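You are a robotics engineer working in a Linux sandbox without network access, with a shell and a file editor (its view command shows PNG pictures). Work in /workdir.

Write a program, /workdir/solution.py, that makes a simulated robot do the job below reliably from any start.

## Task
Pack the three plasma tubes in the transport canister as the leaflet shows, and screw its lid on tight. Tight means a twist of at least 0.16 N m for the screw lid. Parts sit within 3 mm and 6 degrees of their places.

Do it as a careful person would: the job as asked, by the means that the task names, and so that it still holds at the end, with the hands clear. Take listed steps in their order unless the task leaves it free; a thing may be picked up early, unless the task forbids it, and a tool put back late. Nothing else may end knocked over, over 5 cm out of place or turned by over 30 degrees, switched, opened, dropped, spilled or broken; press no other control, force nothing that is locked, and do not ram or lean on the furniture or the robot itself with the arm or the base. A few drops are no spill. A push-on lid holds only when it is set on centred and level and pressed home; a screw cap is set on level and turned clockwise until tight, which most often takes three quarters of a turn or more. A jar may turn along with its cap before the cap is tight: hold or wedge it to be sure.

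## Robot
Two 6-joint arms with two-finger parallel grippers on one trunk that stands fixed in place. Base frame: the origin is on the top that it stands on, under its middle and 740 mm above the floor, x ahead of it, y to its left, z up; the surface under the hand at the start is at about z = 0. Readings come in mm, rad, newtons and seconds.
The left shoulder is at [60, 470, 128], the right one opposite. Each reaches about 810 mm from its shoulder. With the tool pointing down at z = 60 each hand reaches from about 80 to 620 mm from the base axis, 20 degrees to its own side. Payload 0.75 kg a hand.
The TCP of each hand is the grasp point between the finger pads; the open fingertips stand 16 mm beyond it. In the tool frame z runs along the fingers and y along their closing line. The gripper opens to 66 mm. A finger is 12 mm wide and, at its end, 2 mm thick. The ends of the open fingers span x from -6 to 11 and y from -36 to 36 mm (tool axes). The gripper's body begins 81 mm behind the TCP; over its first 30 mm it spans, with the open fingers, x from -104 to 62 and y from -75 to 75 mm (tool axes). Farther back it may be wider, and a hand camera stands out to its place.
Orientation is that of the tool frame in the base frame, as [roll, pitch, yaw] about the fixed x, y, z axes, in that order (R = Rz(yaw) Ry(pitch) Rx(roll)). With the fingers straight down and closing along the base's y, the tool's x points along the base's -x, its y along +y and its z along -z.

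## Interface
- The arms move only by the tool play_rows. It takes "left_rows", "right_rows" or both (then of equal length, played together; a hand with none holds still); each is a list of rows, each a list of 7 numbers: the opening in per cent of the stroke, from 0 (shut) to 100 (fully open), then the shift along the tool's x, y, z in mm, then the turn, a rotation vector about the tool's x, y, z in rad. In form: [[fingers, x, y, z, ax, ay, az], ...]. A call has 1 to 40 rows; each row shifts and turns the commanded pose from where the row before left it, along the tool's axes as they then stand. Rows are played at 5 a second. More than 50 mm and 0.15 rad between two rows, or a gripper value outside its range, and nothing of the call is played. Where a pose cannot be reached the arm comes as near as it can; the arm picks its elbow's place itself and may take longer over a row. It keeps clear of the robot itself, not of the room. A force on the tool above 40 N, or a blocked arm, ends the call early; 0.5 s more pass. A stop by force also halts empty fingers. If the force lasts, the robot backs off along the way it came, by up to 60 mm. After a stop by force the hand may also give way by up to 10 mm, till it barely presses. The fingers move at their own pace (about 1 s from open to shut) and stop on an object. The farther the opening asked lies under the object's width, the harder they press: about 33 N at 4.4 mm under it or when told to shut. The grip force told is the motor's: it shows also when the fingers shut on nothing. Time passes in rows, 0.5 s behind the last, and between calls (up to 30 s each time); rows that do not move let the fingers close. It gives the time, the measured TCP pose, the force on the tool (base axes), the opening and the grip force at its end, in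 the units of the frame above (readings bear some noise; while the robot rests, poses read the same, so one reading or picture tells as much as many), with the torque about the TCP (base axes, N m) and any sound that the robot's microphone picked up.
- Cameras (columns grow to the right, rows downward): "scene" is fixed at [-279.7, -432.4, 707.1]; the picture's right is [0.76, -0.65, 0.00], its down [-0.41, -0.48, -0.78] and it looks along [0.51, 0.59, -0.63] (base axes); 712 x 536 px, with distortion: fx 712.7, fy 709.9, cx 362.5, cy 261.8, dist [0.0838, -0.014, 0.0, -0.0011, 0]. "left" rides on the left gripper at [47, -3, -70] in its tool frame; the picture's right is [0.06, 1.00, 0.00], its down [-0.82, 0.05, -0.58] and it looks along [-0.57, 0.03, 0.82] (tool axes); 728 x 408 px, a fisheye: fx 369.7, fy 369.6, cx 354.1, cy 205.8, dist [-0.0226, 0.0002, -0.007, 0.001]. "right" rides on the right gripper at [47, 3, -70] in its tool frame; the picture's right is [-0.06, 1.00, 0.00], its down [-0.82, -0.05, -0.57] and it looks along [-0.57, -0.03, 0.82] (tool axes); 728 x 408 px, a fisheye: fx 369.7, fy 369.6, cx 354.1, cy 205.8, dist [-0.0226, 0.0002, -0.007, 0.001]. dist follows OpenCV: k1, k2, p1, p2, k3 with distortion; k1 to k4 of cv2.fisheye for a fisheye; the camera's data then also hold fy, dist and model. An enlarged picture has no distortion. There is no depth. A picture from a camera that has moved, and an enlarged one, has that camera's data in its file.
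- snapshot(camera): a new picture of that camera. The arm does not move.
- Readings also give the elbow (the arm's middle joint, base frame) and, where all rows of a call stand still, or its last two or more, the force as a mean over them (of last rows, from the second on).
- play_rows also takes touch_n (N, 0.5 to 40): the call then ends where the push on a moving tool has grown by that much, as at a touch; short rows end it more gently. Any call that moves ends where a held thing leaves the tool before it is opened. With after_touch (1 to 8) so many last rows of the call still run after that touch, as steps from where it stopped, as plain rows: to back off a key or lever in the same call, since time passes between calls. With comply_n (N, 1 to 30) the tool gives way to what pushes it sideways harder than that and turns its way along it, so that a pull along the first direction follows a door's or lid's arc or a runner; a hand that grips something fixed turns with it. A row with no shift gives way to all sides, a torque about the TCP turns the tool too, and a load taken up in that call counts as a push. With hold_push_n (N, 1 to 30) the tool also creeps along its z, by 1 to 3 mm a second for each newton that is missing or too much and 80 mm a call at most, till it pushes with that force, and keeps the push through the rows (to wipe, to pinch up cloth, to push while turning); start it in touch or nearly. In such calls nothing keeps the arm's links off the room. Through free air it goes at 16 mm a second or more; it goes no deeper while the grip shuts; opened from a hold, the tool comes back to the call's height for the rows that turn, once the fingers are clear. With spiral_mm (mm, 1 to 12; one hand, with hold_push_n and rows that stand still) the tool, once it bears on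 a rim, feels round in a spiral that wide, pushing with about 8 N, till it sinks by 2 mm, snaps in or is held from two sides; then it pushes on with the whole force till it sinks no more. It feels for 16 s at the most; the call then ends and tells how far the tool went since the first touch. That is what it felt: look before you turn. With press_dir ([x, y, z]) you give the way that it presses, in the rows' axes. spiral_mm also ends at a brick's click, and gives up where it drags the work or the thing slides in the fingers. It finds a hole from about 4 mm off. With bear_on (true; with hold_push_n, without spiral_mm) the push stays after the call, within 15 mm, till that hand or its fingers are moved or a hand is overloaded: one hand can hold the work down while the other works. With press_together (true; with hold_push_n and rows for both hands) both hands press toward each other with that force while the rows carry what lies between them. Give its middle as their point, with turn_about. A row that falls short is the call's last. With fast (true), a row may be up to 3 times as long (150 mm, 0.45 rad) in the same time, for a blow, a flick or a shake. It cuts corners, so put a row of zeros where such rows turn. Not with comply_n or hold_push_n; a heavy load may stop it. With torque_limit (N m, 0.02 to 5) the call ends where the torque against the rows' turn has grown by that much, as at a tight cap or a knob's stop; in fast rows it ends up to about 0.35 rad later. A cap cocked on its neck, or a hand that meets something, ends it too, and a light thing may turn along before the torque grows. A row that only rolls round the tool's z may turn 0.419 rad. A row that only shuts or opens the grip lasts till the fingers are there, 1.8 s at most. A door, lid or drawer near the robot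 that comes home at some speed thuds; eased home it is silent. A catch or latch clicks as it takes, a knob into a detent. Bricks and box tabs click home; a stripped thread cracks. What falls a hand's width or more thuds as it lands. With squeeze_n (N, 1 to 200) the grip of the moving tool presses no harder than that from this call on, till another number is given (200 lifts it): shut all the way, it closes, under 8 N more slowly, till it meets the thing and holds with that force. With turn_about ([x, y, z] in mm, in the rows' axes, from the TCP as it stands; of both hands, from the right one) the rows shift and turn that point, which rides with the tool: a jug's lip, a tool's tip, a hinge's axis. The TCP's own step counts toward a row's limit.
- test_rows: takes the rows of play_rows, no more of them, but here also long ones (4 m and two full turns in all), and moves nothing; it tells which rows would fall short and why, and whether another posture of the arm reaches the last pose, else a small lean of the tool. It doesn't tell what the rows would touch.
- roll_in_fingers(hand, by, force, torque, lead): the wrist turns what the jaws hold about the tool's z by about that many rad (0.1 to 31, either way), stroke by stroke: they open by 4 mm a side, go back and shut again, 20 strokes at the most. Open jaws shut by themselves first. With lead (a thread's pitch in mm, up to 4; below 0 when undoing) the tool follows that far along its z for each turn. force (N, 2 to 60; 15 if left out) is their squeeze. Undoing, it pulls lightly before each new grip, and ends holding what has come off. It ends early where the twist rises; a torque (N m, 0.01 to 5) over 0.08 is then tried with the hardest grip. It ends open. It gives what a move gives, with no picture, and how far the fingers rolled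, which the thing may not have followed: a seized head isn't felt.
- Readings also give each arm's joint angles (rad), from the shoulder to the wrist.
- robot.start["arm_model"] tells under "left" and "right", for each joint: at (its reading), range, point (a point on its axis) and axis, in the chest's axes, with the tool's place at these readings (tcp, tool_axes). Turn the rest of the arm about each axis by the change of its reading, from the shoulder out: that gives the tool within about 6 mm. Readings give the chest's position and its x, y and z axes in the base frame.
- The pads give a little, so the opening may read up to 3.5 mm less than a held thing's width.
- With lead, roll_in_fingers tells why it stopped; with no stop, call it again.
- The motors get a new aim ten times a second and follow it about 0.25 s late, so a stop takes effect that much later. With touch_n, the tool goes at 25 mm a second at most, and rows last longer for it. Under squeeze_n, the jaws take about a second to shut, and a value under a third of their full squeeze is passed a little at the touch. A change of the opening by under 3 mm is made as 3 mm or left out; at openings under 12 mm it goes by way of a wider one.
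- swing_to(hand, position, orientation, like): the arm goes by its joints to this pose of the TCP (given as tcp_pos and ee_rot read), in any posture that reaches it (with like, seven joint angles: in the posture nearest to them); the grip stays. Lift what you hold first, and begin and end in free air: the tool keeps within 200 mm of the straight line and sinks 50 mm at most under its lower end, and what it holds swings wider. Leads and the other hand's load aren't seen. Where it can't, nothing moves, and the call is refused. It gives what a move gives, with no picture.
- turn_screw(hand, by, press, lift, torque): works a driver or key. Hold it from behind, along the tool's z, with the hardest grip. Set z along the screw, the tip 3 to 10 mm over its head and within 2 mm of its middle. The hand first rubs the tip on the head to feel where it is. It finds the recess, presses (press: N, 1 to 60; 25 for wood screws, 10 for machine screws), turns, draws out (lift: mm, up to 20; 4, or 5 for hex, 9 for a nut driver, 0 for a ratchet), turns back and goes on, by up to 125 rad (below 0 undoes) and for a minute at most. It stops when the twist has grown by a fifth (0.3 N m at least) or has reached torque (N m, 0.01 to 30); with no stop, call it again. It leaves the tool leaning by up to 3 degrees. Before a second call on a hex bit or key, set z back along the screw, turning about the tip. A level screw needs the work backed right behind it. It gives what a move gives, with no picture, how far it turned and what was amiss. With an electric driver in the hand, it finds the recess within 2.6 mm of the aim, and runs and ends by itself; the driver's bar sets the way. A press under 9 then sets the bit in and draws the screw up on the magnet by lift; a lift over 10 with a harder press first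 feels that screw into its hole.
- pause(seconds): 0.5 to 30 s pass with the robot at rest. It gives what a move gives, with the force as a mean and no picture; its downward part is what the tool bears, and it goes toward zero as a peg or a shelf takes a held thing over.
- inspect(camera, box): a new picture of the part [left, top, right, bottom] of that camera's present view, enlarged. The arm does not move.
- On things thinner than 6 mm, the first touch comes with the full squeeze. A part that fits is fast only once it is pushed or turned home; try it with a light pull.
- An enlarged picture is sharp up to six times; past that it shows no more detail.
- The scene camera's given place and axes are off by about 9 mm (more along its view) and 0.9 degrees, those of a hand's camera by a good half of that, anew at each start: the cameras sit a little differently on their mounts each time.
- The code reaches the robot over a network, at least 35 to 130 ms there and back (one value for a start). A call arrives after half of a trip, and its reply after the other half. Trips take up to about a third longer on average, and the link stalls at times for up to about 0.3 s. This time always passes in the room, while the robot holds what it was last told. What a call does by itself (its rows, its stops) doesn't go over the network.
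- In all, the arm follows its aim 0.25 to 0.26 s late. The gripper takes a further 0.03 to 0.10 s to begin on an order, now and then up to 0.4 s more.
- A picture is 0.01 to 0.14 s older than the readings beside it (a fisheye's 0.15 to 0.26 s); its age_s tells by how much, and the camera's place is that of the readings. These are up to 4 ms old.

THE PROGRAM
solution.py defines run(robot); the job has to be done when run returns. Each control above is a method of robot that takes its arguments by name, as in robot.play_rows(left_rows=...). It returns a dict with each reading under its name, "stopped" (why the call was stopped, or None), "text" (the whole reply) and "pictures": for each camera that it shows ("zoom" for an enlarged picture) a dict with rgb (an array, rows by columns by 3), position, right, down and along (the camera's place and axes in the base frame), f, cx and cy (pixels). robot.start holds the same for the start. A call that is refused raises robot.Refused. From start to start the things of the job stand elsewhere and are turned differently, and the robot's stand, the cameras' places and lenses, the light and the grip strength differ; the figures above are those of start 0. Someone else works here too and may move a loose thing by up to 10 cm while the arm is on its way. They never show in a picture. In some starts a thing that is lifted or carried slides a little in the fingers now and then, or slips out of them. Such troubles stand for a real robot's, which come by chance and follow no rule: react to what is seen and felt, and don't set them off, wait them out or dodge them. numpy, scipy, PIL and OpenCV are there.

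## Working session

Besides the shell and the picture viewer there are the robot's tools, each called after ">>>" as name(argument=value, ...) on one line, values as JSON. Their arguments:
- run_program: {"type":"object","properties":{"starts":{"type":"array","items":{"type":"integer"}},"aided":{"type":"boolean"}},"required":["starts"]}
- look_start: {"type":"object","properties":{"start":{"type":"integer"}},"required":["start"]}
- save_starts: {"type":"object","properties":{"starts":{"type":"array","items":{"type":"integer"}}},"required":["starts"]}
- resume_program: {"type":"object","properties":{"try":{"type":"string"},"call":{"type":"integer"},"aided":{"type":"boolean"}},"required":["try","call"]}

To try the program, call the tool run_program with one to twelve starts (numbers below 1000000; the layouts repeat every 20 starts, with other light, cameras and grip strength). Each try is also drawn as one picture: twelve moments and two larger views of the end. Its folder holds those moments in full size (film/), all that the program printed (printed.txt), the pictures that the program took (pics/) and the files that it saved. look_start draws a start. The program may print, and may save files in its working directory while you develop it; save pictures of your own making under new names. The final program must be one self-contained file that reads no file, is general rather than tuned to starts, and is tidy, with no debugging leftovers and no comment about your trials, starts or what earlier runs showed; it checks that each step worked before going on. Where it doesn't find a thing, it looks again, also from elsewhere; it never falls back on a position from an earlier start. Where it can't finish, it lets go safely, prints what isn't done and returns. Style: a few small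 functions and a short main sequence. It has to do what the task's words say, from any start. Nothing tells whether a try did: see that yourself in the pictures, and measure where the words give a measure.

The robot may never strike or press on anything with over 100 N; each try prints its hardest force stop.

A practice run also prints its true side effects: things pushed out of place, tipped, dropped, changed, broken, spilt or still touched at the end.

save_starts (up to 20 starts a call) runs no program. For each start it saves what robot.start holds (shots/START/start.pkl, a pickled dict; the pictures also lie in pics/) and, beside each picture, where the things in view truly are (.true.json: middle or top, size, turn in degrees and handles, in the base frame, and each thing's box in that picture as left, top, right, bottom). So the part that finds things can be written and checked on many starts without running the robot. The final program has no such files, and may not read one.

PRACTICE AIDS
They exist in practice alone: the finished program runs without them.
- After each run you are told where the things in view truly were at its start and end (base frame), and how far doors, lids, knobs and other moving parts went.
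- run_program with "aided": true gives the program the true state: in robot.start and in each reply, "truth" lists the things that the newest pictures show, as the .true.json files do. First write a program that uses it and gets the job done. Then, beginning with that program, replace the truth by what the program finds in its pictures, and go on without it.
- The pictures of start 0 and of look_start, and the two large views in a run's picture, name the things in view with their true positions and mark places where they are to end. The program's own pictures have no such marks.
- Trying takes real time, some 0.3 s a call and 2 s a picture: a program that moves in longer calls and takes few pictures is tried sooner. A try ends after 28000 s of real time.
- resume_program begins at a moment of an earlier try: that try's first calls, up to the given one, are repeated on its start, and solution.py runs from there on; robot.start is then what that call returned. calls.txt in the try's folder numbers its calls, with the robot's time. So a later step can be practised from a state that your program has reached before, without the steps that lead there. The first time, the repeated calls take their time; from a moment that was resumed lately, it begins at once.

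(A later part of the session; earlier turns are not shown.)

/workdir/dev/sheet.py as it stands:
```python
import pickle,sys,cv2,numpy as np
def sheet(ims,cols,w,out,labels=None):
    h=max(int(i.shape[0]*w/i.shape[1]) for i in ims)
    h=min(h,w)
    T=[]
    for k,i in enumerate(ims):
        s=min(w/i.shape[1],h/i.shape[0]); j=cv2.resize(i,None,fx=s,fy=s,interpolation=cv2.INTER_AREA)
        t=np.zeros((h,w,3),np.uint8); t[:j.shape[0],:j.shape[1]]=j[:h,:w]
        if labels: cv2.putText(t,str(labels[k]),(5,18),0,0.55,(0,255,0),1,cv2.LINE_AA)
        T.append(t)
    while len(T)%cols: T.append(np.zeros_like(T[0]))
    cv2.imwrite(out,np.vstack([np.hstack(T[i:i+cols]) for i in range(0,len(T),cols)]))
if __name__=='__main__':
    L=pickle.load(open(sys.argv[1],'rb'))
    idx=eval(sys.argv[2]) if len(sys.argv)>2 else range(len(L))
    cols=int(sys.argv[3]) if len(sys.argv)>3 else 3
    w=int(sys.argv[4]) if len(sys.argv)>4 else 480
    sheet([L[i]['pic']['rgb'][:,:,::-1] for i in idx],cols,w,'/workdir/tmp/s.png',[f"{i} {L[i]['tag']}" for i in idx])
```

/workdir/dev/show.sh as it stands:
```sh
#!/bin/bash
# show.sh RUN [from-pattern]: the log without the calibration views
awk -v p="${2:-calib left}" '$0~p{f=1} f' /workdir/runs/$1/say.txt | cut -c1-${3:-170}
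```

>>> run_program(starts=[40,42,48,58], aided=true)

```text
start 40: the program ran to its end; ended at 472 s after 295 calls; force stops 0; side effects: none; picture: runs/028_start40/film.png
truly, at the start (base frame, mm): transport canister middle [179.0, 17.0, 31.0], turned -112.0 degrees; absorbent pad middle [112.0, 249.0, 18.0], turned -91.0 degrees; foam insert middle [262.0, 267.0, 25.0], turned 132.0 degrees; plasma tube middle [110.0, 179.0, 51.0], turned -91.0 degrees; plasma tube middle [150.0, 178.0, 51.0], turned -91.0 degrees; plasma tube middle [190.0, 177.0, 51.0], turned -91.0 degrees; screw lid middle [245.0, -232.0, 30.0], turned 177.0 degrees; canister leaflet middle [429.0, -20.0, 133.0], turned -111.0 degrees; lid board middle [142.0, -187.0, 7.0], turned -99.0 degrees; tube board middle [146.0, 218.0, 19.0], turned -91.0 degrees
truly, at the end (base frame, mm): transport canister middle [179.0, 18.0, 31.0], turned -109.0 degrees; foam insert middle [179.0, 19.0, 45.0], turned 109.0 degrees; plasma tube middle [190.0, 22.0, 61.0], turned -72.0 degrees; plasma tube middle [170.0, 27.0, 61.0], turned 47.0 degrees; plasma tube middle [102.0, 98.0, 7.0], turned 75.0 degrees; screw lid middle [245.0, -232.0, 30.0], turned 177.0 degrees; tube board middle [146.0, 218.0, 19.0], turned -91.0 degrees; lid board middle [142.0, -187.0, 7.0], turned -99.0 degrees
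the foam insert is not where it was; trying again
the tube caught on the way in; trying again
the tube is not in the canister; trying again
the canister is not where it was; trying again
the canister is not where it was; trying again
Stopped: the canister is not where it was. Not done: put tube 3 in; set the lid on; screw the lid further; screw the lid down; tighten the lid; check the lid.

start 42: the program ran to its end; ended at 888 s after 472 calls; force stops 0; side effects: none; picture: runs/028_start42/film.png
truly, at the start (base frame, mm): transport canister middle [100.0, -89.0, 31.0], turned -127.0 degrees; absorbent pad middle [43.0, 230.0, 18.0], turned 20.0 degrees; foam insert middle [175.0, 271.0, 30.0], turned -48.0 degrees; plasma tube middle [88.0, 131.0, 51.0], turned -87.0 degrees; plasma tube middle [128.0, 134.0, 51.0], turned -87.0 degrees; plasma tube middle [168.0, 136.0, 51.0], turned -87.0 degrees; screw lid middle [131.0, -206.0, 34.0], turned -111.0 degrees; canister leaflet middle [355.0, -152.0, 133.0], turned -84.0 degrees; tube board middle [121.0, 173.0, 19.0], turned -87.0 degrees; lid board middle [51.0, -278.0, 7.0], turned -78.0 degrees
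truly, at the end (base frame, mm): transport canister middle [175.0, 352.0, 26.0], turned 179.0 degrees; foam insert middle [176.0, 384.0, 25.0], turned 94.0 degrees; plasma tube middle [88.0, 131.0, 51.0], turned -87.0 degrees; plasma tube middle [128.0, 134.0, 51.0], turned -87.0 degrees; plasma tube middle [168.0, 136.0, 51.0], turned -87.0 degrees; screw lid middle [131.0, -206.0, 34.0], turned -111.0 degrees; lid board middle [51.0, -278.0, 7.0], turned -78.0 degrees; tube board middle [121.0, 173.0, 19.0], turned -87.0 degrees; canister leaflet middle [380.0, -149.0, 133.0], turned -85.0 degrees
the canister is not where it was; trying again
not found: canister; trying again
not found: canister; trying again
not found: canister; trying again
Stopped: not found: canister. Not done: put the foam insert in; put tube 1 in; put tube 2 in; put tube 3 in; set the lid on; screw the lid further; screw the lid down; tighten the lid; check the lid.

start 48: the program ran to its end; ended at 634 s after 381 calls; force stops 0; side effects: none; picture: runs/028_start48/film.png
truly, at the start (base frame, mm): transport canister middle [162.0, 31.0, 31.0], turned -67.0 degrees; absorbent pad middle [141.0, 259.0, 17.0], turned 109.0 degrees; foam insert middle [274.0, 290.0, 25.0], turned 178.0 degrees; plasma tube middle [64.0, 152.0, 51.0], turned -102.0 degrees; plasma tube middle [103.0, 144.0, 51.0], turned -102.0 degrees; plasma tube middle [142.0, 136.0, 51.0], turned -102.0 degrees; screw lid middle [167.0, -134.0, 30.0], turned 175.0 degrees; canister leaflet middle [452.0, -41.0, 133.0], turned -77.0 degrees; tube board middle [106.0, 184.0, 19.0], turned -102.0 degrees; lid board middle [146.0, -223.0, 7.0], turned -94.0 degrees
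truly, at the end (base frame, mm): transport canister middle [165.0, 35.0, 31.0], turned -122.0 degrees; absorbent pad middle [165.0, 34.0, 12.0], turned -4.0 degrees; foam insert middle [165.0, 34.0, 45.0], turned 104.0 degrees; plasma tube middle [157.0, 43.0, 61.0], turned 170.0 degrees; plasma tube middle [162.0, 23.0, 61.0], turned -15.0 degrees; plasma tube middle [178.0, 37.0, 61.0], turned -72.0 degrees; screw lid middle [165.0, 35.0, 80.0], turned -152.0 degrees; lid board middle [146.0, -223.0, 7.0], turned -94.0 degrees; tube board middle [106.0, 185.0, 19.0], turned -102.0 degrees; canister leaflet middle [452.0, -41.0, 133.0], turned -77.0 degrees
the lid lies differently; trying again
the lid lies differently; trying again
the lid is not screwed down level; trying again
the lid is not screwed down level; trying again
the lid is not screwed down level; trying again
the lid is not screwed down level; trying again
Stopped: the lid is not screwed down level. Not done: check the lid.

start 58: the program ran to its end; ended at 166 s after 88 calls; force stops 0; side effects: none; picture: runs/028_start58/film.png
truly, at the start (base frame, mm): transport canister middle [146.0, 54.0, 31.0], turned -119.0 degrees; absorbent pad middle [106.0, 338.0, 17.0], turned -115.0 degrees; foam insert middle [208.0, 324.0, 30.0], turned -13.0 degrees; plasma tube middle [63.0, 220.0, 51.0], turned -90.0 degrees; plasma tube middle [103.0, 220.0, 51.0], turned -90.0 degrees; plasma tube middle [143.0, 220.0, 51.0], turned -90.0 degrees; screw lid middle [103.0, -133.0, 41.0], turned -116.0 degrees; tube board middle [98.0, 260.0, 19.0], turned -90.0 degrees; canister leaflet middle [384.0, -32.0, 133.0], turned -80.0 degrees
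truly, at the end (base frame, mm): transport canister middle [139.0, 29.0, 31.0], turned -119.0 degrees; absorbent pad middle [106.0, 338.0, 17.0], turned -115.0 degrees; foam insert middle [208.0, 324.0, 30.0], turned -13.0 degrees; plasma tube middle [63.0, 220.0, 51.0], turned -90.0 degrees; plasma tube middle [103.0, 220.0, 51.0], turned -90.0 degrees; plasma tube middle [143.0, 220.0, 51.0], turned -90.0 degrees; screw lid middle [103.0, -133.0, 41.0], turned -116.0 degrees; tube board middle [98.0, 260.0, 19.0], turned -90.0 degrees; lid board middle [55.0, -128.0, 7.0], turned -94.0 degrees; canister leaflet middle [384.0, -32.0, 133.0], turned -80.0 degrees
no hand gets at the pad; trying again
no hand gets at the pad; trying again
no hand gets at the pad; trying again
no hand gets at the pad; trying again
Stopped: no hand gets at the pad. Not done: put the pad in; put the foam insert in; put tube 1 in; put tube 2 in; put tube 3 in; set the lid on; screw the lid further; screw the lid down; tighten the lid; check the lid.
```

```bash
cd /workdir; ls runs | tail -4; tail -qn1 runs/*/say.txt | tail -4
```

```text
028_start40
028_start42
028_start48
028_start58
[295 p88 t472] END real 563.73
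[472 p173 t888] END real 935.44
[381 p78 t634] END real 817.68
[88 p32 t166] END real 165.74
```

```bash
cd /workdir && dev/show.sh 028_start40 "agree" 190 | head -120
```

```text
[45 p19 t88] agree [-2.25 -6.82  0.56] 0.24 -0.03
[49 p21 t92]   see tube [107.  182.7  49. ] ax[-0.01  0.01  1.  ] 0.93 1.00  T[110.0, 179.0, 51.0] t0 y-91.0
[51 p22 t94]   see tube [146.1 181.9  47.8] ax[0.05 0.   1.  ] 0.96 0.95  T[150.0, 178.0, 51.0] t0 y-91.0
[53 p23 t96]   see tube [186.3 182.   47.7] ax[0.05 0.   1.  ] 0.96 0.94  T[190.0, 177.0, 51.0] t0 y-91.0
[55 p24 t99]   see pad [108.3 252.9  15.4] ax[0. 0. 1.] 0.99 1.00  T[112.0, 249.0, 18.0] t0 y-91.0
[57 p25 t103]   see foam insert [257.1 272.8  24.6] ax[-0.02 -0.01  1.  ] 0.97 1.00  T[262.0, 267.0, 25.0] t0 y132.0
[64 p28 t116]   see lid [ 243.5 -234.3   27.5] ax[ 0.  0. -1.] 0.94 1.00 FLIP T[245.0, -232.0, 30.0] t180 y177.0
[66 p29 t119] STEP pad pack
[71 p30 t129]   see pad [108.8 254.   15.4] ax[ 0.01 -0.    1.  ] 0.98 1.00  T[112.0, 249.0, 18.0] t0 y-91.0
[76 p30 t136]   gripped left pad gap 43.20 cost 2.45 bend 1 off [-0.79  1.72 -0.99] q [ 1.34 -0.18  2.49  0.07  0.8   0.02]
[80 p31 t143]   load [ 1.9  0.1 12.7] ax[ 0.03 -0.01 -1.  ] 0.99 0.80 gap 43.20
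[81 p32 t143]   see canister [180.8  22.1  28.3] ax[-0. -0.  1.] 0.93 0.96  T[179.0, 17.0, 31.0] t0 y-112.0
[84 p32 t147]   hover [0.33 0.07 6.1 ]
[85 p32 t148]   lowered [ 0.66 -0.59  0.41] [0.8, -2.6, 4.6]
[92 p33 t155]   see canister [180.2  21.6  28.6] ax[-0. -0.  1.] 0.98 1.00  T[180.0, 17.0, 31.0] t0 y-112.0
[95 p35 t156]   see canister [181.5  22.1  28.5] ax[-0. -0.  1.] 0.98 1.00  T[180.0, 17.0, 31.0] t0 y-112.0
[96 p36 t156]   excess pad -5.00 T[181.0, 16.0, 12.0] t0 y-107.0
[96 p36 t156] STEP foam insert pack
[100 p37 t163]   see foam insert [242.5 269.9  24.2] ax[-0.04 -0.06  1.  ] 0.14 1.00  T[304.0, 227.0, 25.0] t0 y138.0
[100 p37 t163] PRINT the foam insert is not where it was; trying again
[106 p39 t176]   see foam insert [299.3 232.4  24.2] ax[-0.02 -0.    1.  ] 0.98 1.00  T[304.0, 227.0, 25.0] t0 y138.0
[110 p40 t181]   see foam insert [299.7 232.6  24.2] ax[-0. -0.  1.] 0.92 1.00  T[304.0, 227.0, 25.0] t0 y138.0
[115 p40 t188]   gripped left foam insert gap 37.80 cost 4.13 bend 1 off [ 0.31 -0.17  0.11] q [0.77 0.1  2.05 0.06 0.96 1.61]
[120 p41 t195]   load [ 3.5 -0.  29.5] ax[-0.  0. -1.] 0.99 0.79 gap 33.60
[121 p42 t195]   see canister [180.2  20.8  28.2] ax[-0.  0.  1.] 0.96 1.00  T[180.0, 17.0, 31.0] t0 y-112.0
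[126 p42 t201]   hover [ 0.13 -0.54 41.24]
[127 p42 t204]   lowered [-0.07 -0.23  1.55] [-0.1, -2.3, 4.3]
[133 p43 t212]   see canister [179.   22.   30.7] ax[-0.01  0.01  1.  ] 0.85 0.61  T[180.0, 17.0, 31.0] t0 y-112.0
[134 p44 t212]   excess foam insert 0.94 T[180.0, 16.0, 45.0] t0 y104.0
[135 p45 t212]   holes 14.00
[135 p45 t212] STEP tube pack
[138 p46 t217]   see tube [107.3 183.2  47.2] ax[0.02 0.   1.  ] 0.85 1.00  T[110.0, 179.0, 51.0] t0 y-91.0
[144 p46 t225]   gripped left tube gap 14.70 cost 0.23 bend 1 off [ 0.85  0.4  -0.99] q [ 1.39 -0.1   2.16  0.06  1.05  1.37]
[149 p47 t232]   load [ 4.6 -0.4 40.3] ax[ 0.01  0.02 -1.  ] 0.85 0.71 gap 14.70
[150 p48 t232]   see canister [180.1  21.   28.5] ax[0. 0. 1.] 0.97 0.64  T[180.0, 17.0, 31.0] t0 y-112.0
[151 p49 t232]   holes 18.00
[157 p49 t238]   hover [ 0.31 -0.61 38.34]
[158 p49 t241]   lowered [ 0.18  0.04 -0.81] [0.7, -3.0, 5.6]
[163 p50 t250]   see canister [181.   22.6  30.3] ax[0.01 0.01 1.  ] 0.85 0.61  T[180.0, 17.0, 31.0] t0 y-112.0
[164 p51 t250]   excess tube -2.36 T[192.0, 20.0, 61.0] t0 y-78.0
[164 p51 t250] STEP tube pack
[167 p52 t257]   see tube [149.6 182.7  47.2] ax[-0.04  0.    1.  ] 0.97 1.00  T[150.0, 178.0, 51.0] t0 y-91.0
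[172 p52 t263]   gripped left tube gap 14.70 cost 0.42 bend 1 off [ 0.15  0.37 -0.11] q [ 1.28 -0.08  2.13  0.06  1.06 -1.87]
[177 p53 t272]   load [ 3.6  0.3 41. ] ax[-0.   -0.01 -1.  ] 0.89 0.72 gap 14.70
[178 p54 t272]   see canister [180.   21.6  29.8] ax[0. 0. 1.] 0.87 0.59  T[180.0, 17.0, 31.0] t0 y-112.0
[179 p55 t272]   holes 20.00
[183 p55 t277]   hover [ 0.34  0.31 38.59]
[184 p55 t280]   lowered [ 1.49 -0.62  0.24] [0.7, -2.2, 5.0]
[189 p56 t286]   see canister [180.7  21.1  28.7] ax[-0.    0.01  1.  ] 0.90 0.63  T[180.0, 16.0, 31.0] t0 y-112.0
[190 p57 t286]   excess tube 0.02 T[172.0, 24.0, 61.0] t0 y46.0
[190 p57 t286] STEP tube pack
[193 p58 t291]   see tube [187.3 183.6  47.3] ax[ 0.02 -0.01  1.  ] 0.85 1.00  T[190.0, 177.0, 51.0] t0 y-91.0
[197 p58 t296]   gripped left tube gap 14.70 cost 0.25 bend 1 off [ 0.36 -0.19  0.57] q [ 1.14 -0.02  2.07  0.06  1.07  0.34]
[202 p59 t304]   load [-5.   0.4 55.5] ax[ 0.21 -0.01 -0.98] 0.71 0.80 gap 14.70
[203 p60 t304]   see canister [181.5  21.2  28.9] ax[-0. -0.  1.] 0.99 0.50  T[180.0, 16.0, 31.0] t0 y-112.0
[204 p61 t304]   holes 24.00
[210 p61 t310]   hover [-0.11  0.5  53.06]
[212 p61 t316] PRINT the tube caught on the way in; trying again
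[215 p62 t319]   load [-13.1  -0.2  65.9] ax[ 0.24  0.01 -0.97] 0.63 0.95 gap 14.70
[216 p63 t319]   see canister [182.1  28.5  30.2] ax[-0.02  0.    1.  ] 0.84 0.57  T[181.0, 24.0, 31.0] t0 y-112.0
[217 p64 t319]   holes 16.00
[221 p64 t324]   hover [ 0.    0.54 54.36]
[222 p64 t327]   lowered [1.14 0.68 1.64] [1.9, -4.1, 6.1]
[227 p65 t335]   see canister [179.2  22.6  29.6] ax[-0.01 -0.    1.  ] 0.95 0.54  T[179.0, 18.0, 31.0] t0 y-109.0
[230 p67 t337]   see canister [178.2  22.9  30.8] ax[-0.02  0.01  1.  ] 0.86 0.57  T[179.0, 18.0, 31.0] t0 y-109.0
[231 p68 t337]   excess tube None T[170.0, 27.0, 61.0] t0 y47.0
[231 p68 t337] PRINT the tube is not in the canister; trying again
[235 p70 t344]   see tube [186.5 109.9   9.9] ax[-0.03  0.99  0.15] 0.93 1.00  T[188.0, 105.0, 12.0] t81 y-135.0
[240 p71 t355]   see tube [185.  106.    5.7] ax[-0.04  0.99  0.16] 0.99 0.54  T[188.0, 105.0, 12.0] t81 y-135.0
[246 p71 t362]   gripped left tube gap 14.70 cost 9.81 bend 1 off [ 1.82 -0.87 -1.24] q [ 0.85  0.25  2.14  0.9   0.9  -1.08]
[250 p72 t372]   load [-22.9   0.1  28.5] ax[ 0.88  0.   -0.47] 0.79 0.78 gap 14.70
[251 p73 t372]   see canister [166.7   6.1  26.7] ax[-0.03 -0.    1.  ] 0.94 0.03  T[179.0, 18.0, 31.0] t0 y-109.0
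[251 p73 t372] PRINT the canister is not where it was; trying again
[256 p75 t386]   see canister [177.4  16.6  32.3] ax[-0.02  0.    1.  ] 0.54 1.00  T[179.0, 18.0, 31.0] t0 y-109.0
[258 p76 t388]   see canister [156.9 114.9  31.1] ax[-0.06  0.2   0.98] 0.16 1.00  T[179.0, 18.0, 31.0] t0 y-109.0
[263 p78 t395]   see canister [179.3  16.2  29.6] ax[-0. -0.  1.] 0.67 1.00  T[179.0, 18.0, 31.0] t0 y-109.0
[266 p79 t405]   load [-23.    0.4  28.8] ax[ 0.88  0.   -0.47] 0.76 0.77 gap 14.70
[267 p80 t405]   see canister [169.    7.6  29.9] ax[-0.01  0.01  1.  ] 1.00 0.02  T[179.0, 18.0, 31.0] t0 y-109.0
[267 p80 t405] PRINT the canister is not where it was; trying again
[272 p82 t419]   see canister [177.7  16.7  31.5] ax[-0.02 -0.    1.  ] 0.60 1.00  T[179.0, 18.0, 31.0] t0 y-109.0
[274 p83 t421]   see canister [157.8 117.2  28.9] ax[0.09 0.19 0.98] 0.17 1.00  T[179.0, 18.0, 31.0] t0 y-109.0
[279 p85 t428]   see canister [179.2  16.2  29.3] ax[-0. -0.  1.] 0.68 1.00  T[179.0, 18.0, 31.0] t0 y-109.0
[282 p86 t438]   load [-23.8   0.3  30.3] ax[ 0.89 -0.   -0.46] 0.76 0.78 gap 14.70
[283 p87 t438]   see canister [170.2   3.7  25.4] ax[-0.01  0.    1.  ] 0.85 0.03  T[179.0, 18.0, 31.0] t0 y-109.0
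[283 p87 t438] PRINT Stopped: the canister is not where it was. Not done: put tube 3 in; set the lid on; screw the lid further; screw the lid down; tighten the lid; check the lid.
[283 p87 t438] STEP clear_hands
[288 p88 t454]   load [-24.5   0.6  31.5] ax[ 0.89  0.01 -0.45] 0.77 0.78 gap 14.70
[291 p88 t458]   stood
[295 p88 t472] END real 563.73
```

View /workdir/runs/028_start40/film.png

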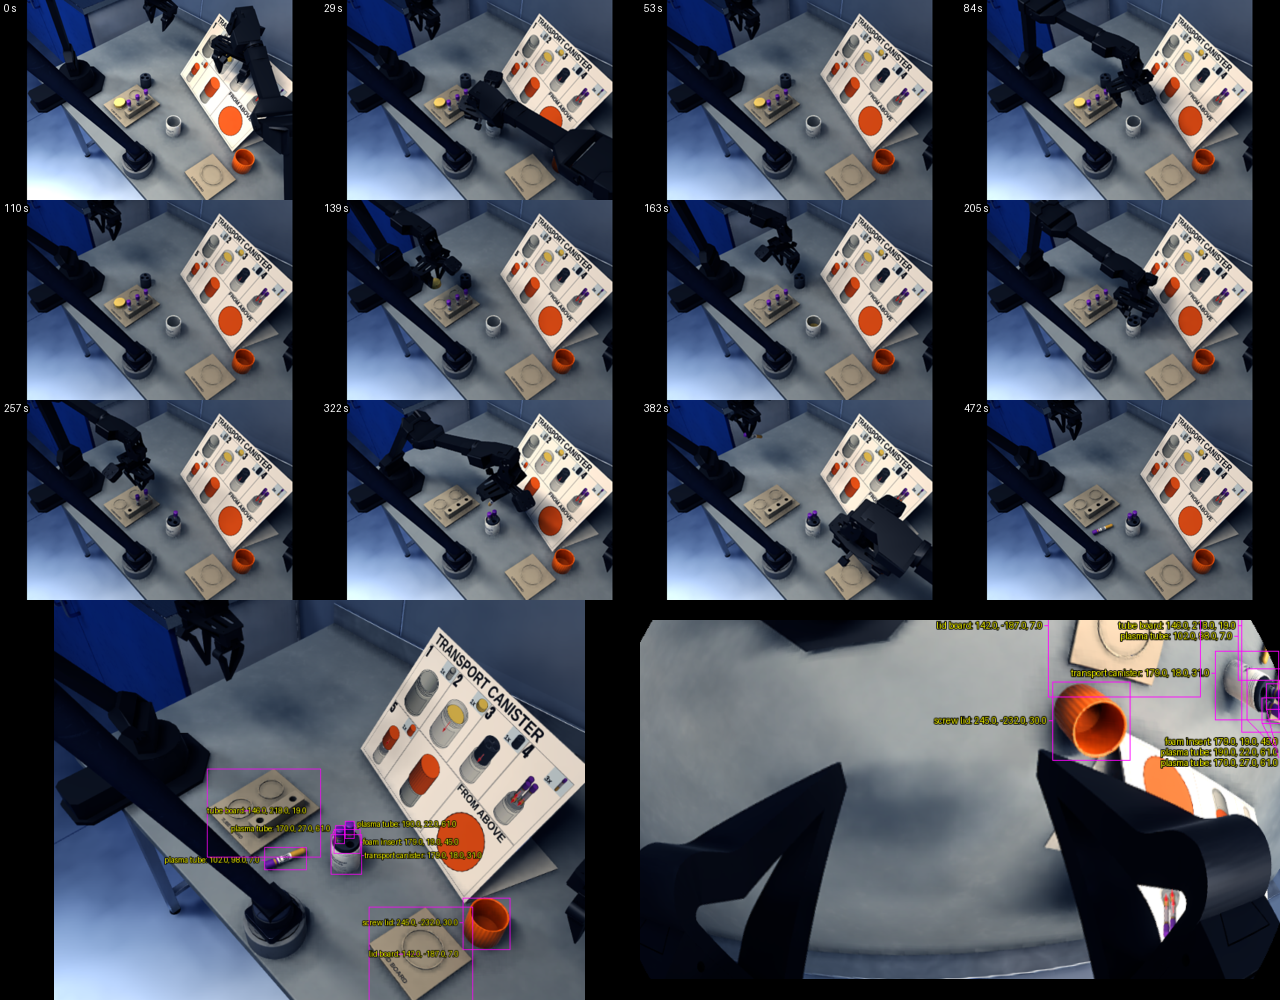

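```bash
cd /workdir && python3 dev/lg.py 028_start40 "[53,59,62,72,73,75]" 3 560 1
```

```text
(no output)
```

View /workdir/tmp/s.png

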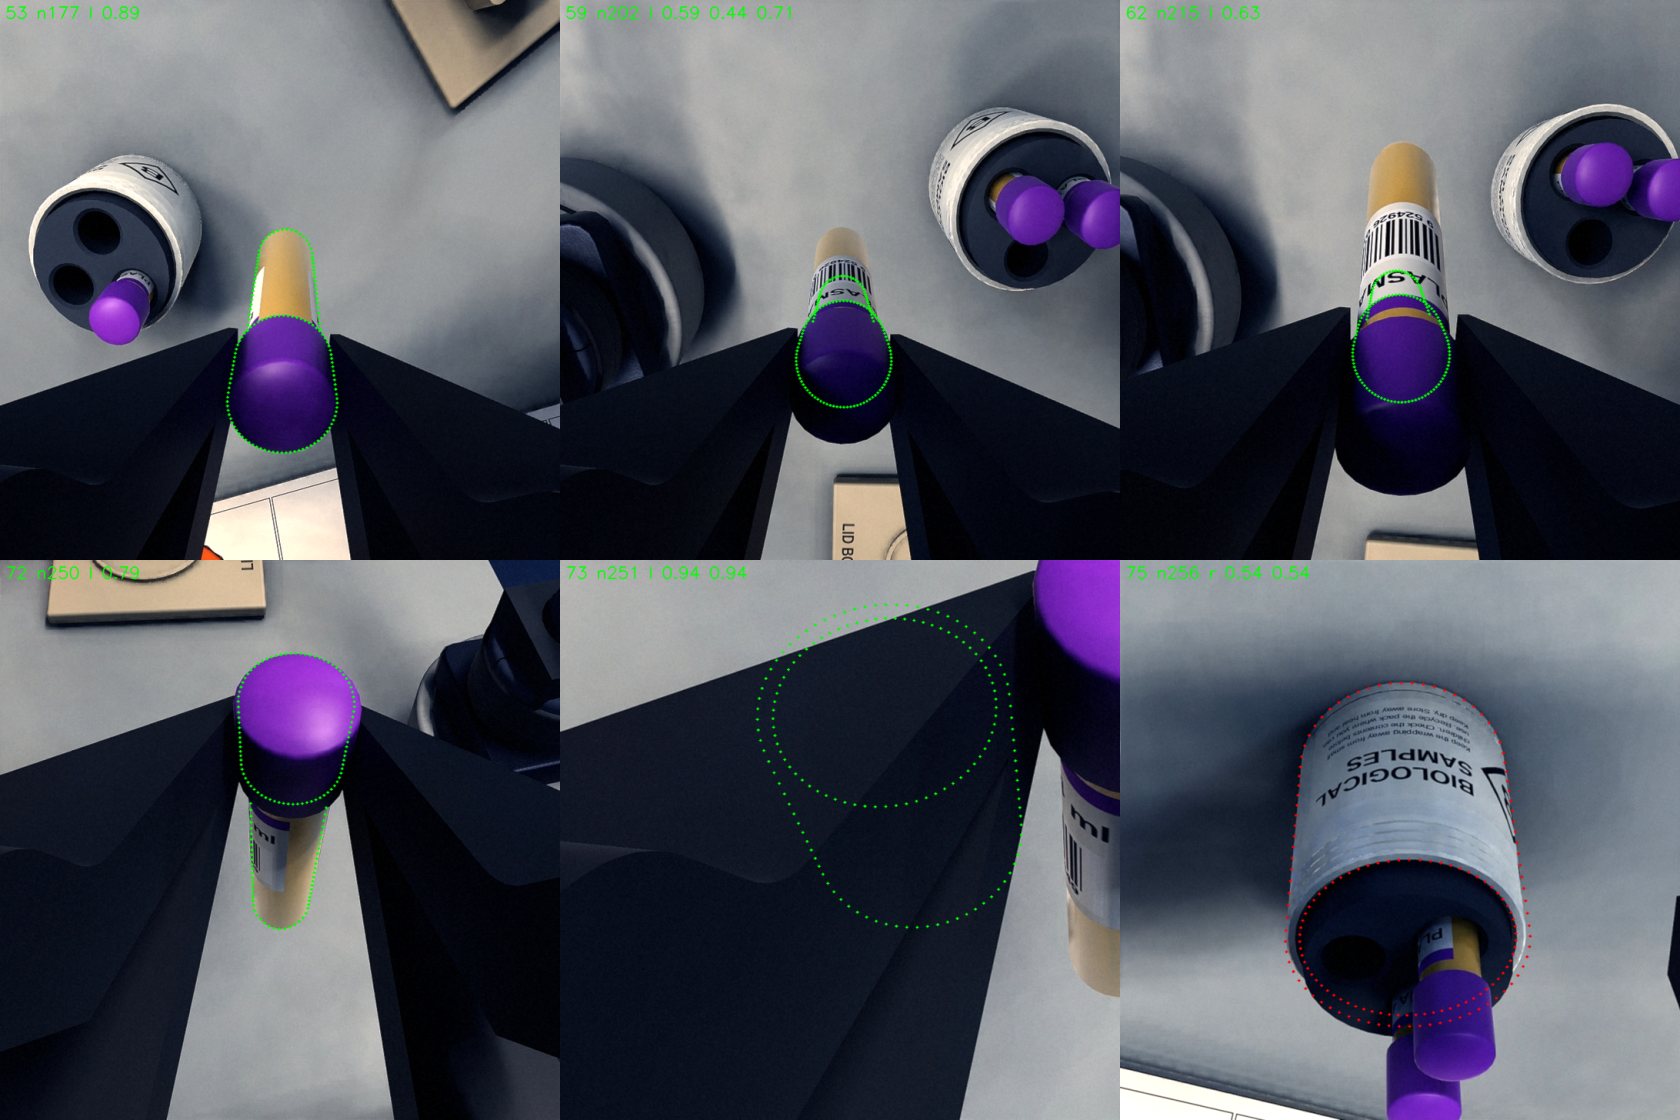

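```bash
cd /workdir && dev/show.sh 028_start42 "agree" 190 | head -50; echo; dev/show.sh 028_start58 "STEP" 190 | head -50
```

```text
[48 p21 t88] agree [-4.75 -3.6   0.96] 0.26 -0.32
[52 p23 t95]   see tube [135.7 135.7  48.5] ax[0.05 0.   1.  ] 0.90 1.00  T[128.0, 134.0, 51.0] t0 y-87.0
[54 p24 t97]   see tube [ 95.6 133.8  49. ] ax[ 0.04 -0.    1.  ] 0.91 1.00  T[88.0, 131.0, 51.0] t0 y-87.0
[56 p25 t99]   see tube [175.8 138.7  48.8] ax[0.05 0.01 1.  ] 0.97 0.91  T[168.0, 136.0, 51.0] t0 y-87.0
[58 p26 t101]   see pad [ 51.5 232.   16.3] ax[0. 0. 1.] 0.99 1.00  T[43.0, 230.0, 18.0] t0 y20.0
[60 p27 t105]   see foam insert [181.6 273.8  31. ] ax[-0.03  0.27  0.96] 0.98 1.00  T[175.0, 271.0, 30.0] t16 y-48.0
[67 p30 t119]   see lid [ 138.2 -208.8   33.1] ax[-0.18 -0.03 -0.98] 0.69 1.00 FLIP T[131.0, -206.0, 34.0] t10 y-111.0
[69 p31 t121] STEP pad pack
[72 p32 t125]   see canister [111.7 -91.1  30.2] ax[-0. -0.  1.] 0.97 1.00  T[100.0, -89.0, 31.0] t0 y-127.0
[75 p32 t129]   gripped right canister gap 51.80 cost 0.09 bend 1 off [ 0.99 -0.19 -1.09] q [1.43 0.23 1.88 0.04 1.07 1.68]
[78 p33 t132]   load [ 4.  -0.1 25. ] ax[ 0.   -0.01 -1.  ] 0.91 0.78 gap 51.80
[81 p33 t136]   stood
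[87 p34 t149]   see pad [ 52.  232.2  16.6] ax[0. 0. 1.] 1.00 1.00  T[43.0, 230.0, 18.0] t0 y20.0
[90 p34 t153]   gripped left pad gap 43.00 cost 1.40 bend 1 off [ 0.8  -0.06  0.02] q [ 1.58 -0.14  2.44  0.04  0.87  1.05]
[94 p35 t160]   load [ 4.3  0.1 14.3] ax[ 0.01  0.   -1.  ] 0.99 0.82 gap 43.00
[95 p36 t160]   see canister [114.2 -36.3  29.6] ax[0. 0. 1.] 0.95 1.00  T[104.0, -38.0, 31.0] t0 y-127.0
[101 p36 t166]   hover [-1.03 -0.02  6.43]
[102 p36 t168]   lowered [-1.47 -1.38  1.08] [0.3, -4.3, 6.0]
[109 p37 t174]   see canister [113.4 -37.1  29.7] ax[0. 0. 1.] 0.97 1.00  T[103.0, -39.0, 31.0] t0 y-127.0
[110 p38 t174]   excess pad -4.00 T[103.0, -40.0, 12.0] t0 y36.0
[110 p38 t174] STEP foam insert pack
[114 p39 t182]   see foam insert [181.5 274.6  29.9] ax[-0.03  0.28  0.96] 0.98 1.00  T[175.0, 271.0, 30.0] t16 y-48.0
[119 p39 t188]   gripped left foam insert gap 40.30 cost 0.27 bend 1 off [-1.46  0.38 -0.76] q [ 0.84 -0.41  2.61  0.29  0.77  0.88]
[123 p40 t196]   load [ 0.4 -0.1 27.7] ax[ 0.01  0.   -1.  ] 1.00 0.81 gap 33.10
[124 p41 t196]   see canister [113.5 -37.4  29. ] ax[0. 0. 1.] 0.96 1.00  T[103.0, -39.0, 31.0] t0 y-127.0
[127 p41 t200]   hover [-0.47  0.22 39.52]
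[128 p41 t202]   lowered [ 2.11 -0.06 -0.35] [-0.1, -4.3, 5.5]
[135 p42 t220]   see canister [118.4 -49.   25.4] ax[0.02 0.02 1.  ] 0.36 0.62  T[86.0, 1.0, 105.0] t18 y-163.0
[135 p42 t220] PRINT the canister is not where it was; trying again
[141 p44 t233]   see canister [ 23.3 -27.   30.1] ax[-0.03 -0.05  1.  ] 0.44 1.00  T[177.0, 376.0, 197.0] t2 y-97.0
[143 p45 t237]   see canister [ 300.8 -136.8   34.3] ax[-0.01 -0.02  1.  ] 0.31 1.00  T[177.0, 376.0, 197.0] t2 y-97.0
[149 p47 t246]   see canister [175.5 209.6  34.4] ax[0.02 0.04 1.  ] 0.32 1.00  T[136.0, 208.0, 109.0] t25 y-90.0
[151 p48 t248]   see canister [234.7 270.6  29.6] ax[ 0.01 -0.06  1.  ] 0.34 0.96  T[177.0, 262.0, 109.0] t26 y-75.0
[152 p48 t252] TEXT ['heard: thud']
[156 p50 t259]   see canister [302.5 -16.5  31.8] ax[-0.01 -0.05  1.  ] 0.24 1.00  T[176.0, 352.0, 26.0] t90 y179.0
[158 p51 t262]   see canister [ 289.  -152.4   31.4] ax[-0.21  0.06  0.98] 0.18 1.00  T[175.0, 352.0, 26.0] t90 y179.0
[160 p52 t264]   see canister [302.3 -15.9  31.3] ax[-0.02 -0.07  1.  ] 0.26 1.00  T[175.0, 352.0, 26.0] t90 y179.0
[166 p54 t276]   see canister [32.  24.4 30.3] ax[-0.02  0.04  1.  ] 0.37 1.00  T[175.0, 352.0, 26.0] t90 y179.0
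[168 p55 t279]   see canister [339.2  -6.5  30.6] ax[-0.02  0.05  1.  ] 0.13 1.00  T[175.0, 352.0, 26.0] t90 y179.0
[173 p57 t292]   see canister [ 307.6 -143.6   33.4] ax[-0.02 -0.03  1.  ] 0.40 1.00  T[175.0, 352.0, 26.0] t90 y179.0
[175 p58 t295]   see canister [ 143.7 -342.7   28.6] ax[0.19 0.07 0.98] 0.10 1.00  T[175.0, 352.0, 26.0] t90 y179.0
[177 p59 t297]   see canister [ 191.8 -272.2   32.4] ax[ 0.02 -0.03  1.  ] 0.05 1.00  T[175.0, 352.0, 26.0] t90 y179.0
[180 p60 t303]   see canister [154.1  63.5  28.6] ax[ 0.17 -0.16  0.97] 0.20 0.94  T[175.0, 352.0, 26.0] t90 y179.0
[185 p62 t317]   see canister [299.2  75.8  32.4] ax[ 0.06 -0.03  1.  ] 0.26 1.00  T[175.0, 352.0, 26.0] t90 y179.0
[187 p63 t321]   see canister [124.4 223.6  34. ] ax[0.28 0.01 0.96] 0.27 1.00  T[175.0, 352.0, 26.0] t90 y179.0
[189 p64 t323]   see canister [158.8 187.7  27.8] ax[-0.03  0.36  0.93] 0.30 0.93  T[175.0, 352.0, 26.0] t90 y179.0
[191 p65 t326]   see canister [194.1 350.   27.1] ax[-0.16 -0.    0.99] 0.18 1.00  T[175.0, 352.0, 26.0] t90 y179.0
[197 p67 t339]   see canister [ 327.4 -117.4   27.2] ax[-0.06  0.01  1.  ] 0.47 1.00  T[175.0, 352.0, 26.0] t90 y179.0
[201 p68 t343]   see canister [ 301.7 -117.2   32.8] ax[ 0.02 -0.01  1.  ] 0.14 1.00  T[175.0, 352.0, 26.0] t90 y179.0
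[203 p69 t346]   see canister [45.2 -9.1 26.6] ax[-0.05 -0.07  1.  ] 0.51 1.00  T[175.0, 352.0, 26.0] t90 y179.0

[0 p-1 t0] STEP survey
[0 p-1 t0] STEP find_mount
[2 p0 t5] mount left 1.00
[2 p0 t5] STEP find_mount
[6 p1 t14] mount right 1.00
[6 p1 t14] STEP calibrate
[12 p3 t25]   see canister [146.9  51.9  30.3] ax[-0.01  0.01  1.  ] 0.99 1.00  T[146.0, 54.0, 31.0] t0 y-119.0
[15 p4 t29]   see canister [146.2  51.2  30.2] ax[-0.01  0.    1.  ] 0.92 1.00  T[146.0, 54.0, 31.0] t0 y-119.0
[17 p5 t32]   see canister [146.3  51.4  29.6] ax[-0.01  0.01  1.  ] 0.93 1.00  T[146.0, 54.0, 31.0] t0 y-119.0
[19 p6 t35]   see canister [148.3  52.9  31.9] ax[-0.  0.  1.] 0.98 1.00  T[146.0, 54.0, 31.0] t0 y-119.0
[21 p7 t40]   see canister [148.   54.9  31.8] ax[ 0.   -0.02  1.  ] 0.96 1.00  T[146.0, 54.0, 31.0] t0 y-119.0
[23 p8 t44]   see canister [149.9  55.7  31.5] ax[-0.01 -0.01  1.  ] 0.92 1.00  T[146.0, 54.0, 31.0] t0 y-119.0
[25 p9 t48]   see canister [149.1  54.3  29.8] ax[ 0.   -0.01  1.  ] 0.98 1.00  T[146.0, 54.0, 31.0] t0 y-119.0
[27 p10 t52]   see canister [149.6  53.4  30.5] ax[-0.01 -0.    1.  ] 0.95 1.00  T[146.0, 54.0, 31.0] t0 y-119.0
[27 p10 t52] calib right [-0.    0.09 -0.08 -0.46 -0.45  2.09] [149.13  53.25  30.08]
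[27 p10 t52] STEP calibrate
[33 p12 t65]   see canister [133.5  50.9  26.8] ax[0.03 0.02 1.  ] 0.96 1.00  T[146.0, 54.0, 31.0] t0 y-119.0
[35 p13 t68]   see canister [137.2  51.   31.6] ax[0.03 0.03 1.  ] 0.92 1.00  T[146.0, 54.0, 31.0] t0 y-119.0
[37 p14 t72]   see canister [145.7  60.   28.6] ax[-0.   -0.01  1.  ] 0.94 1.00  T[146.0, 54.0, 31.0] t0 y-119.0
[39 p15 t74]   see canister [148.8  59.3  31.4] ax[-0.01 -0.    1.  ] 0.98 1.00  T[146.0, 54.0, 31.0] t0 y-119.0
[41 p16 t80]   see canister [148.   55.8  32. ] ax[0.   0.02 1.  ] 0.93 1.00  T[146.0, 54.0, 31.0] t0 y-119.0
[43 p17 t83]   see canister [151.7  55.4  31.7] ax[-0.01  0.01  1.  ] 0.91 1.00  T[146.0, 54.0, 31.0] t0 y-119.0
[45 p18 t87]   see canister [150.3  57.2  29.6] ax[-0.01  0.01  1.  ] 0.91 1.00  T[146.0, 54.0, 31.0] t0 y-119.0
[47 p19 t91]   see canister [150.2  58.7  30. ] ax[-0.01 -0.    1.  ] 0.96 1.00  T[146.0, 54.0, 31.0] t0 y-119.0
[47 p19 t91] calib left [ 0.   -0.07 -0.09 -3.19  1.02  1.98] [149.75  58.04  30.37]
[47 p19 t91] agree [-0.62 -4.79 -0.29] 0.11 0.01
[51 p21 t96]   see tube [141.6 224.   49.6] ax[0.03 0.01 1.  ] 0.93 1.00  T[143.0, 220.0, 51.0] t0 y-90.0
[53 p22 t98]   see tube [ 61.9 223.8  50.1] ax[ 0.02 -0.    1.  ] 0.92 1.00  T[63.0, 220.0, 51.0] t0 y-90.0
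[55 p23 t100]   see tube [101.3 223.7  50.4] ax[0.03 0.   1.  ] 0.97 0.94  T[103.0, 220.0, 51.0] t0 y-90.0
[57 p24 t104]   see pad [104.2 342.6  19.3] ax[-0.03  0.3   0.95] 0.93 1.00  T[106.0, 338.0, 17.0] t30 y-115.0
[59 p25 t110]   see foam insert [ 119.4 -115.3   23.7] ax[0.97 0.22 0.04] 0.50 1.00  T[208.0, 324.0, 30.0] t14 y-13.0
[61 p26 t114]   see foam insert [205.3 330.2  32.7] ax[0.22 0.02 0.98] 0.80 1.00  T[208.0, 324.0, 30.0] t14 y-13.0
[68 p29 t130]   see lid [ 105.8 -133.8   40.5] ax[ 0.09 -0.01  1.  ] 0.96 1.00  T[103.0, -133.0, 41.0] t6 y-116.0
[70 p30 t132] STEP pad pack
[74 p31 t142]   see canister [148.8  58.3  29.9] ax[-0.  0.  1.] 0.97 1.00  T[146.0, 54.0, 31.0] t0 y-119.0
[80 p31 t149]   gripped left canister gap 52.00 cost 0.07 bend 1 off [-1.17  0.02 -3.63] q [1.35 0.35 1.7  0.06 1.08 0.54]
[83 p32 t152]   load [ 3.3  0.1 22.3] ax[ 0.  0. -1.] 0.91 0.75 gap 52.00
[86 p32 t156]   stood
[86 p32 t156] PRINT no hand gets at the pad; trying again
[86 p32 t156] PRINT no hand gets at the pad; trying again
[86 p32 t156] PRINT no hand gets at the pad; trying again
[86 p32 t156] PRINT no hand gets at the pad; trying again
[86 p32 t156] PRINT Stopped: no hand gets at the pad. Not done: put the pad in; put the foam insert in; put tube 1 in; put tube 2 in; put tube 3 in; set the lid on; screw the lid further; sc
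[86 p32 t156] STEP clear_hands
[88 p32 t166] END real 165.74
```

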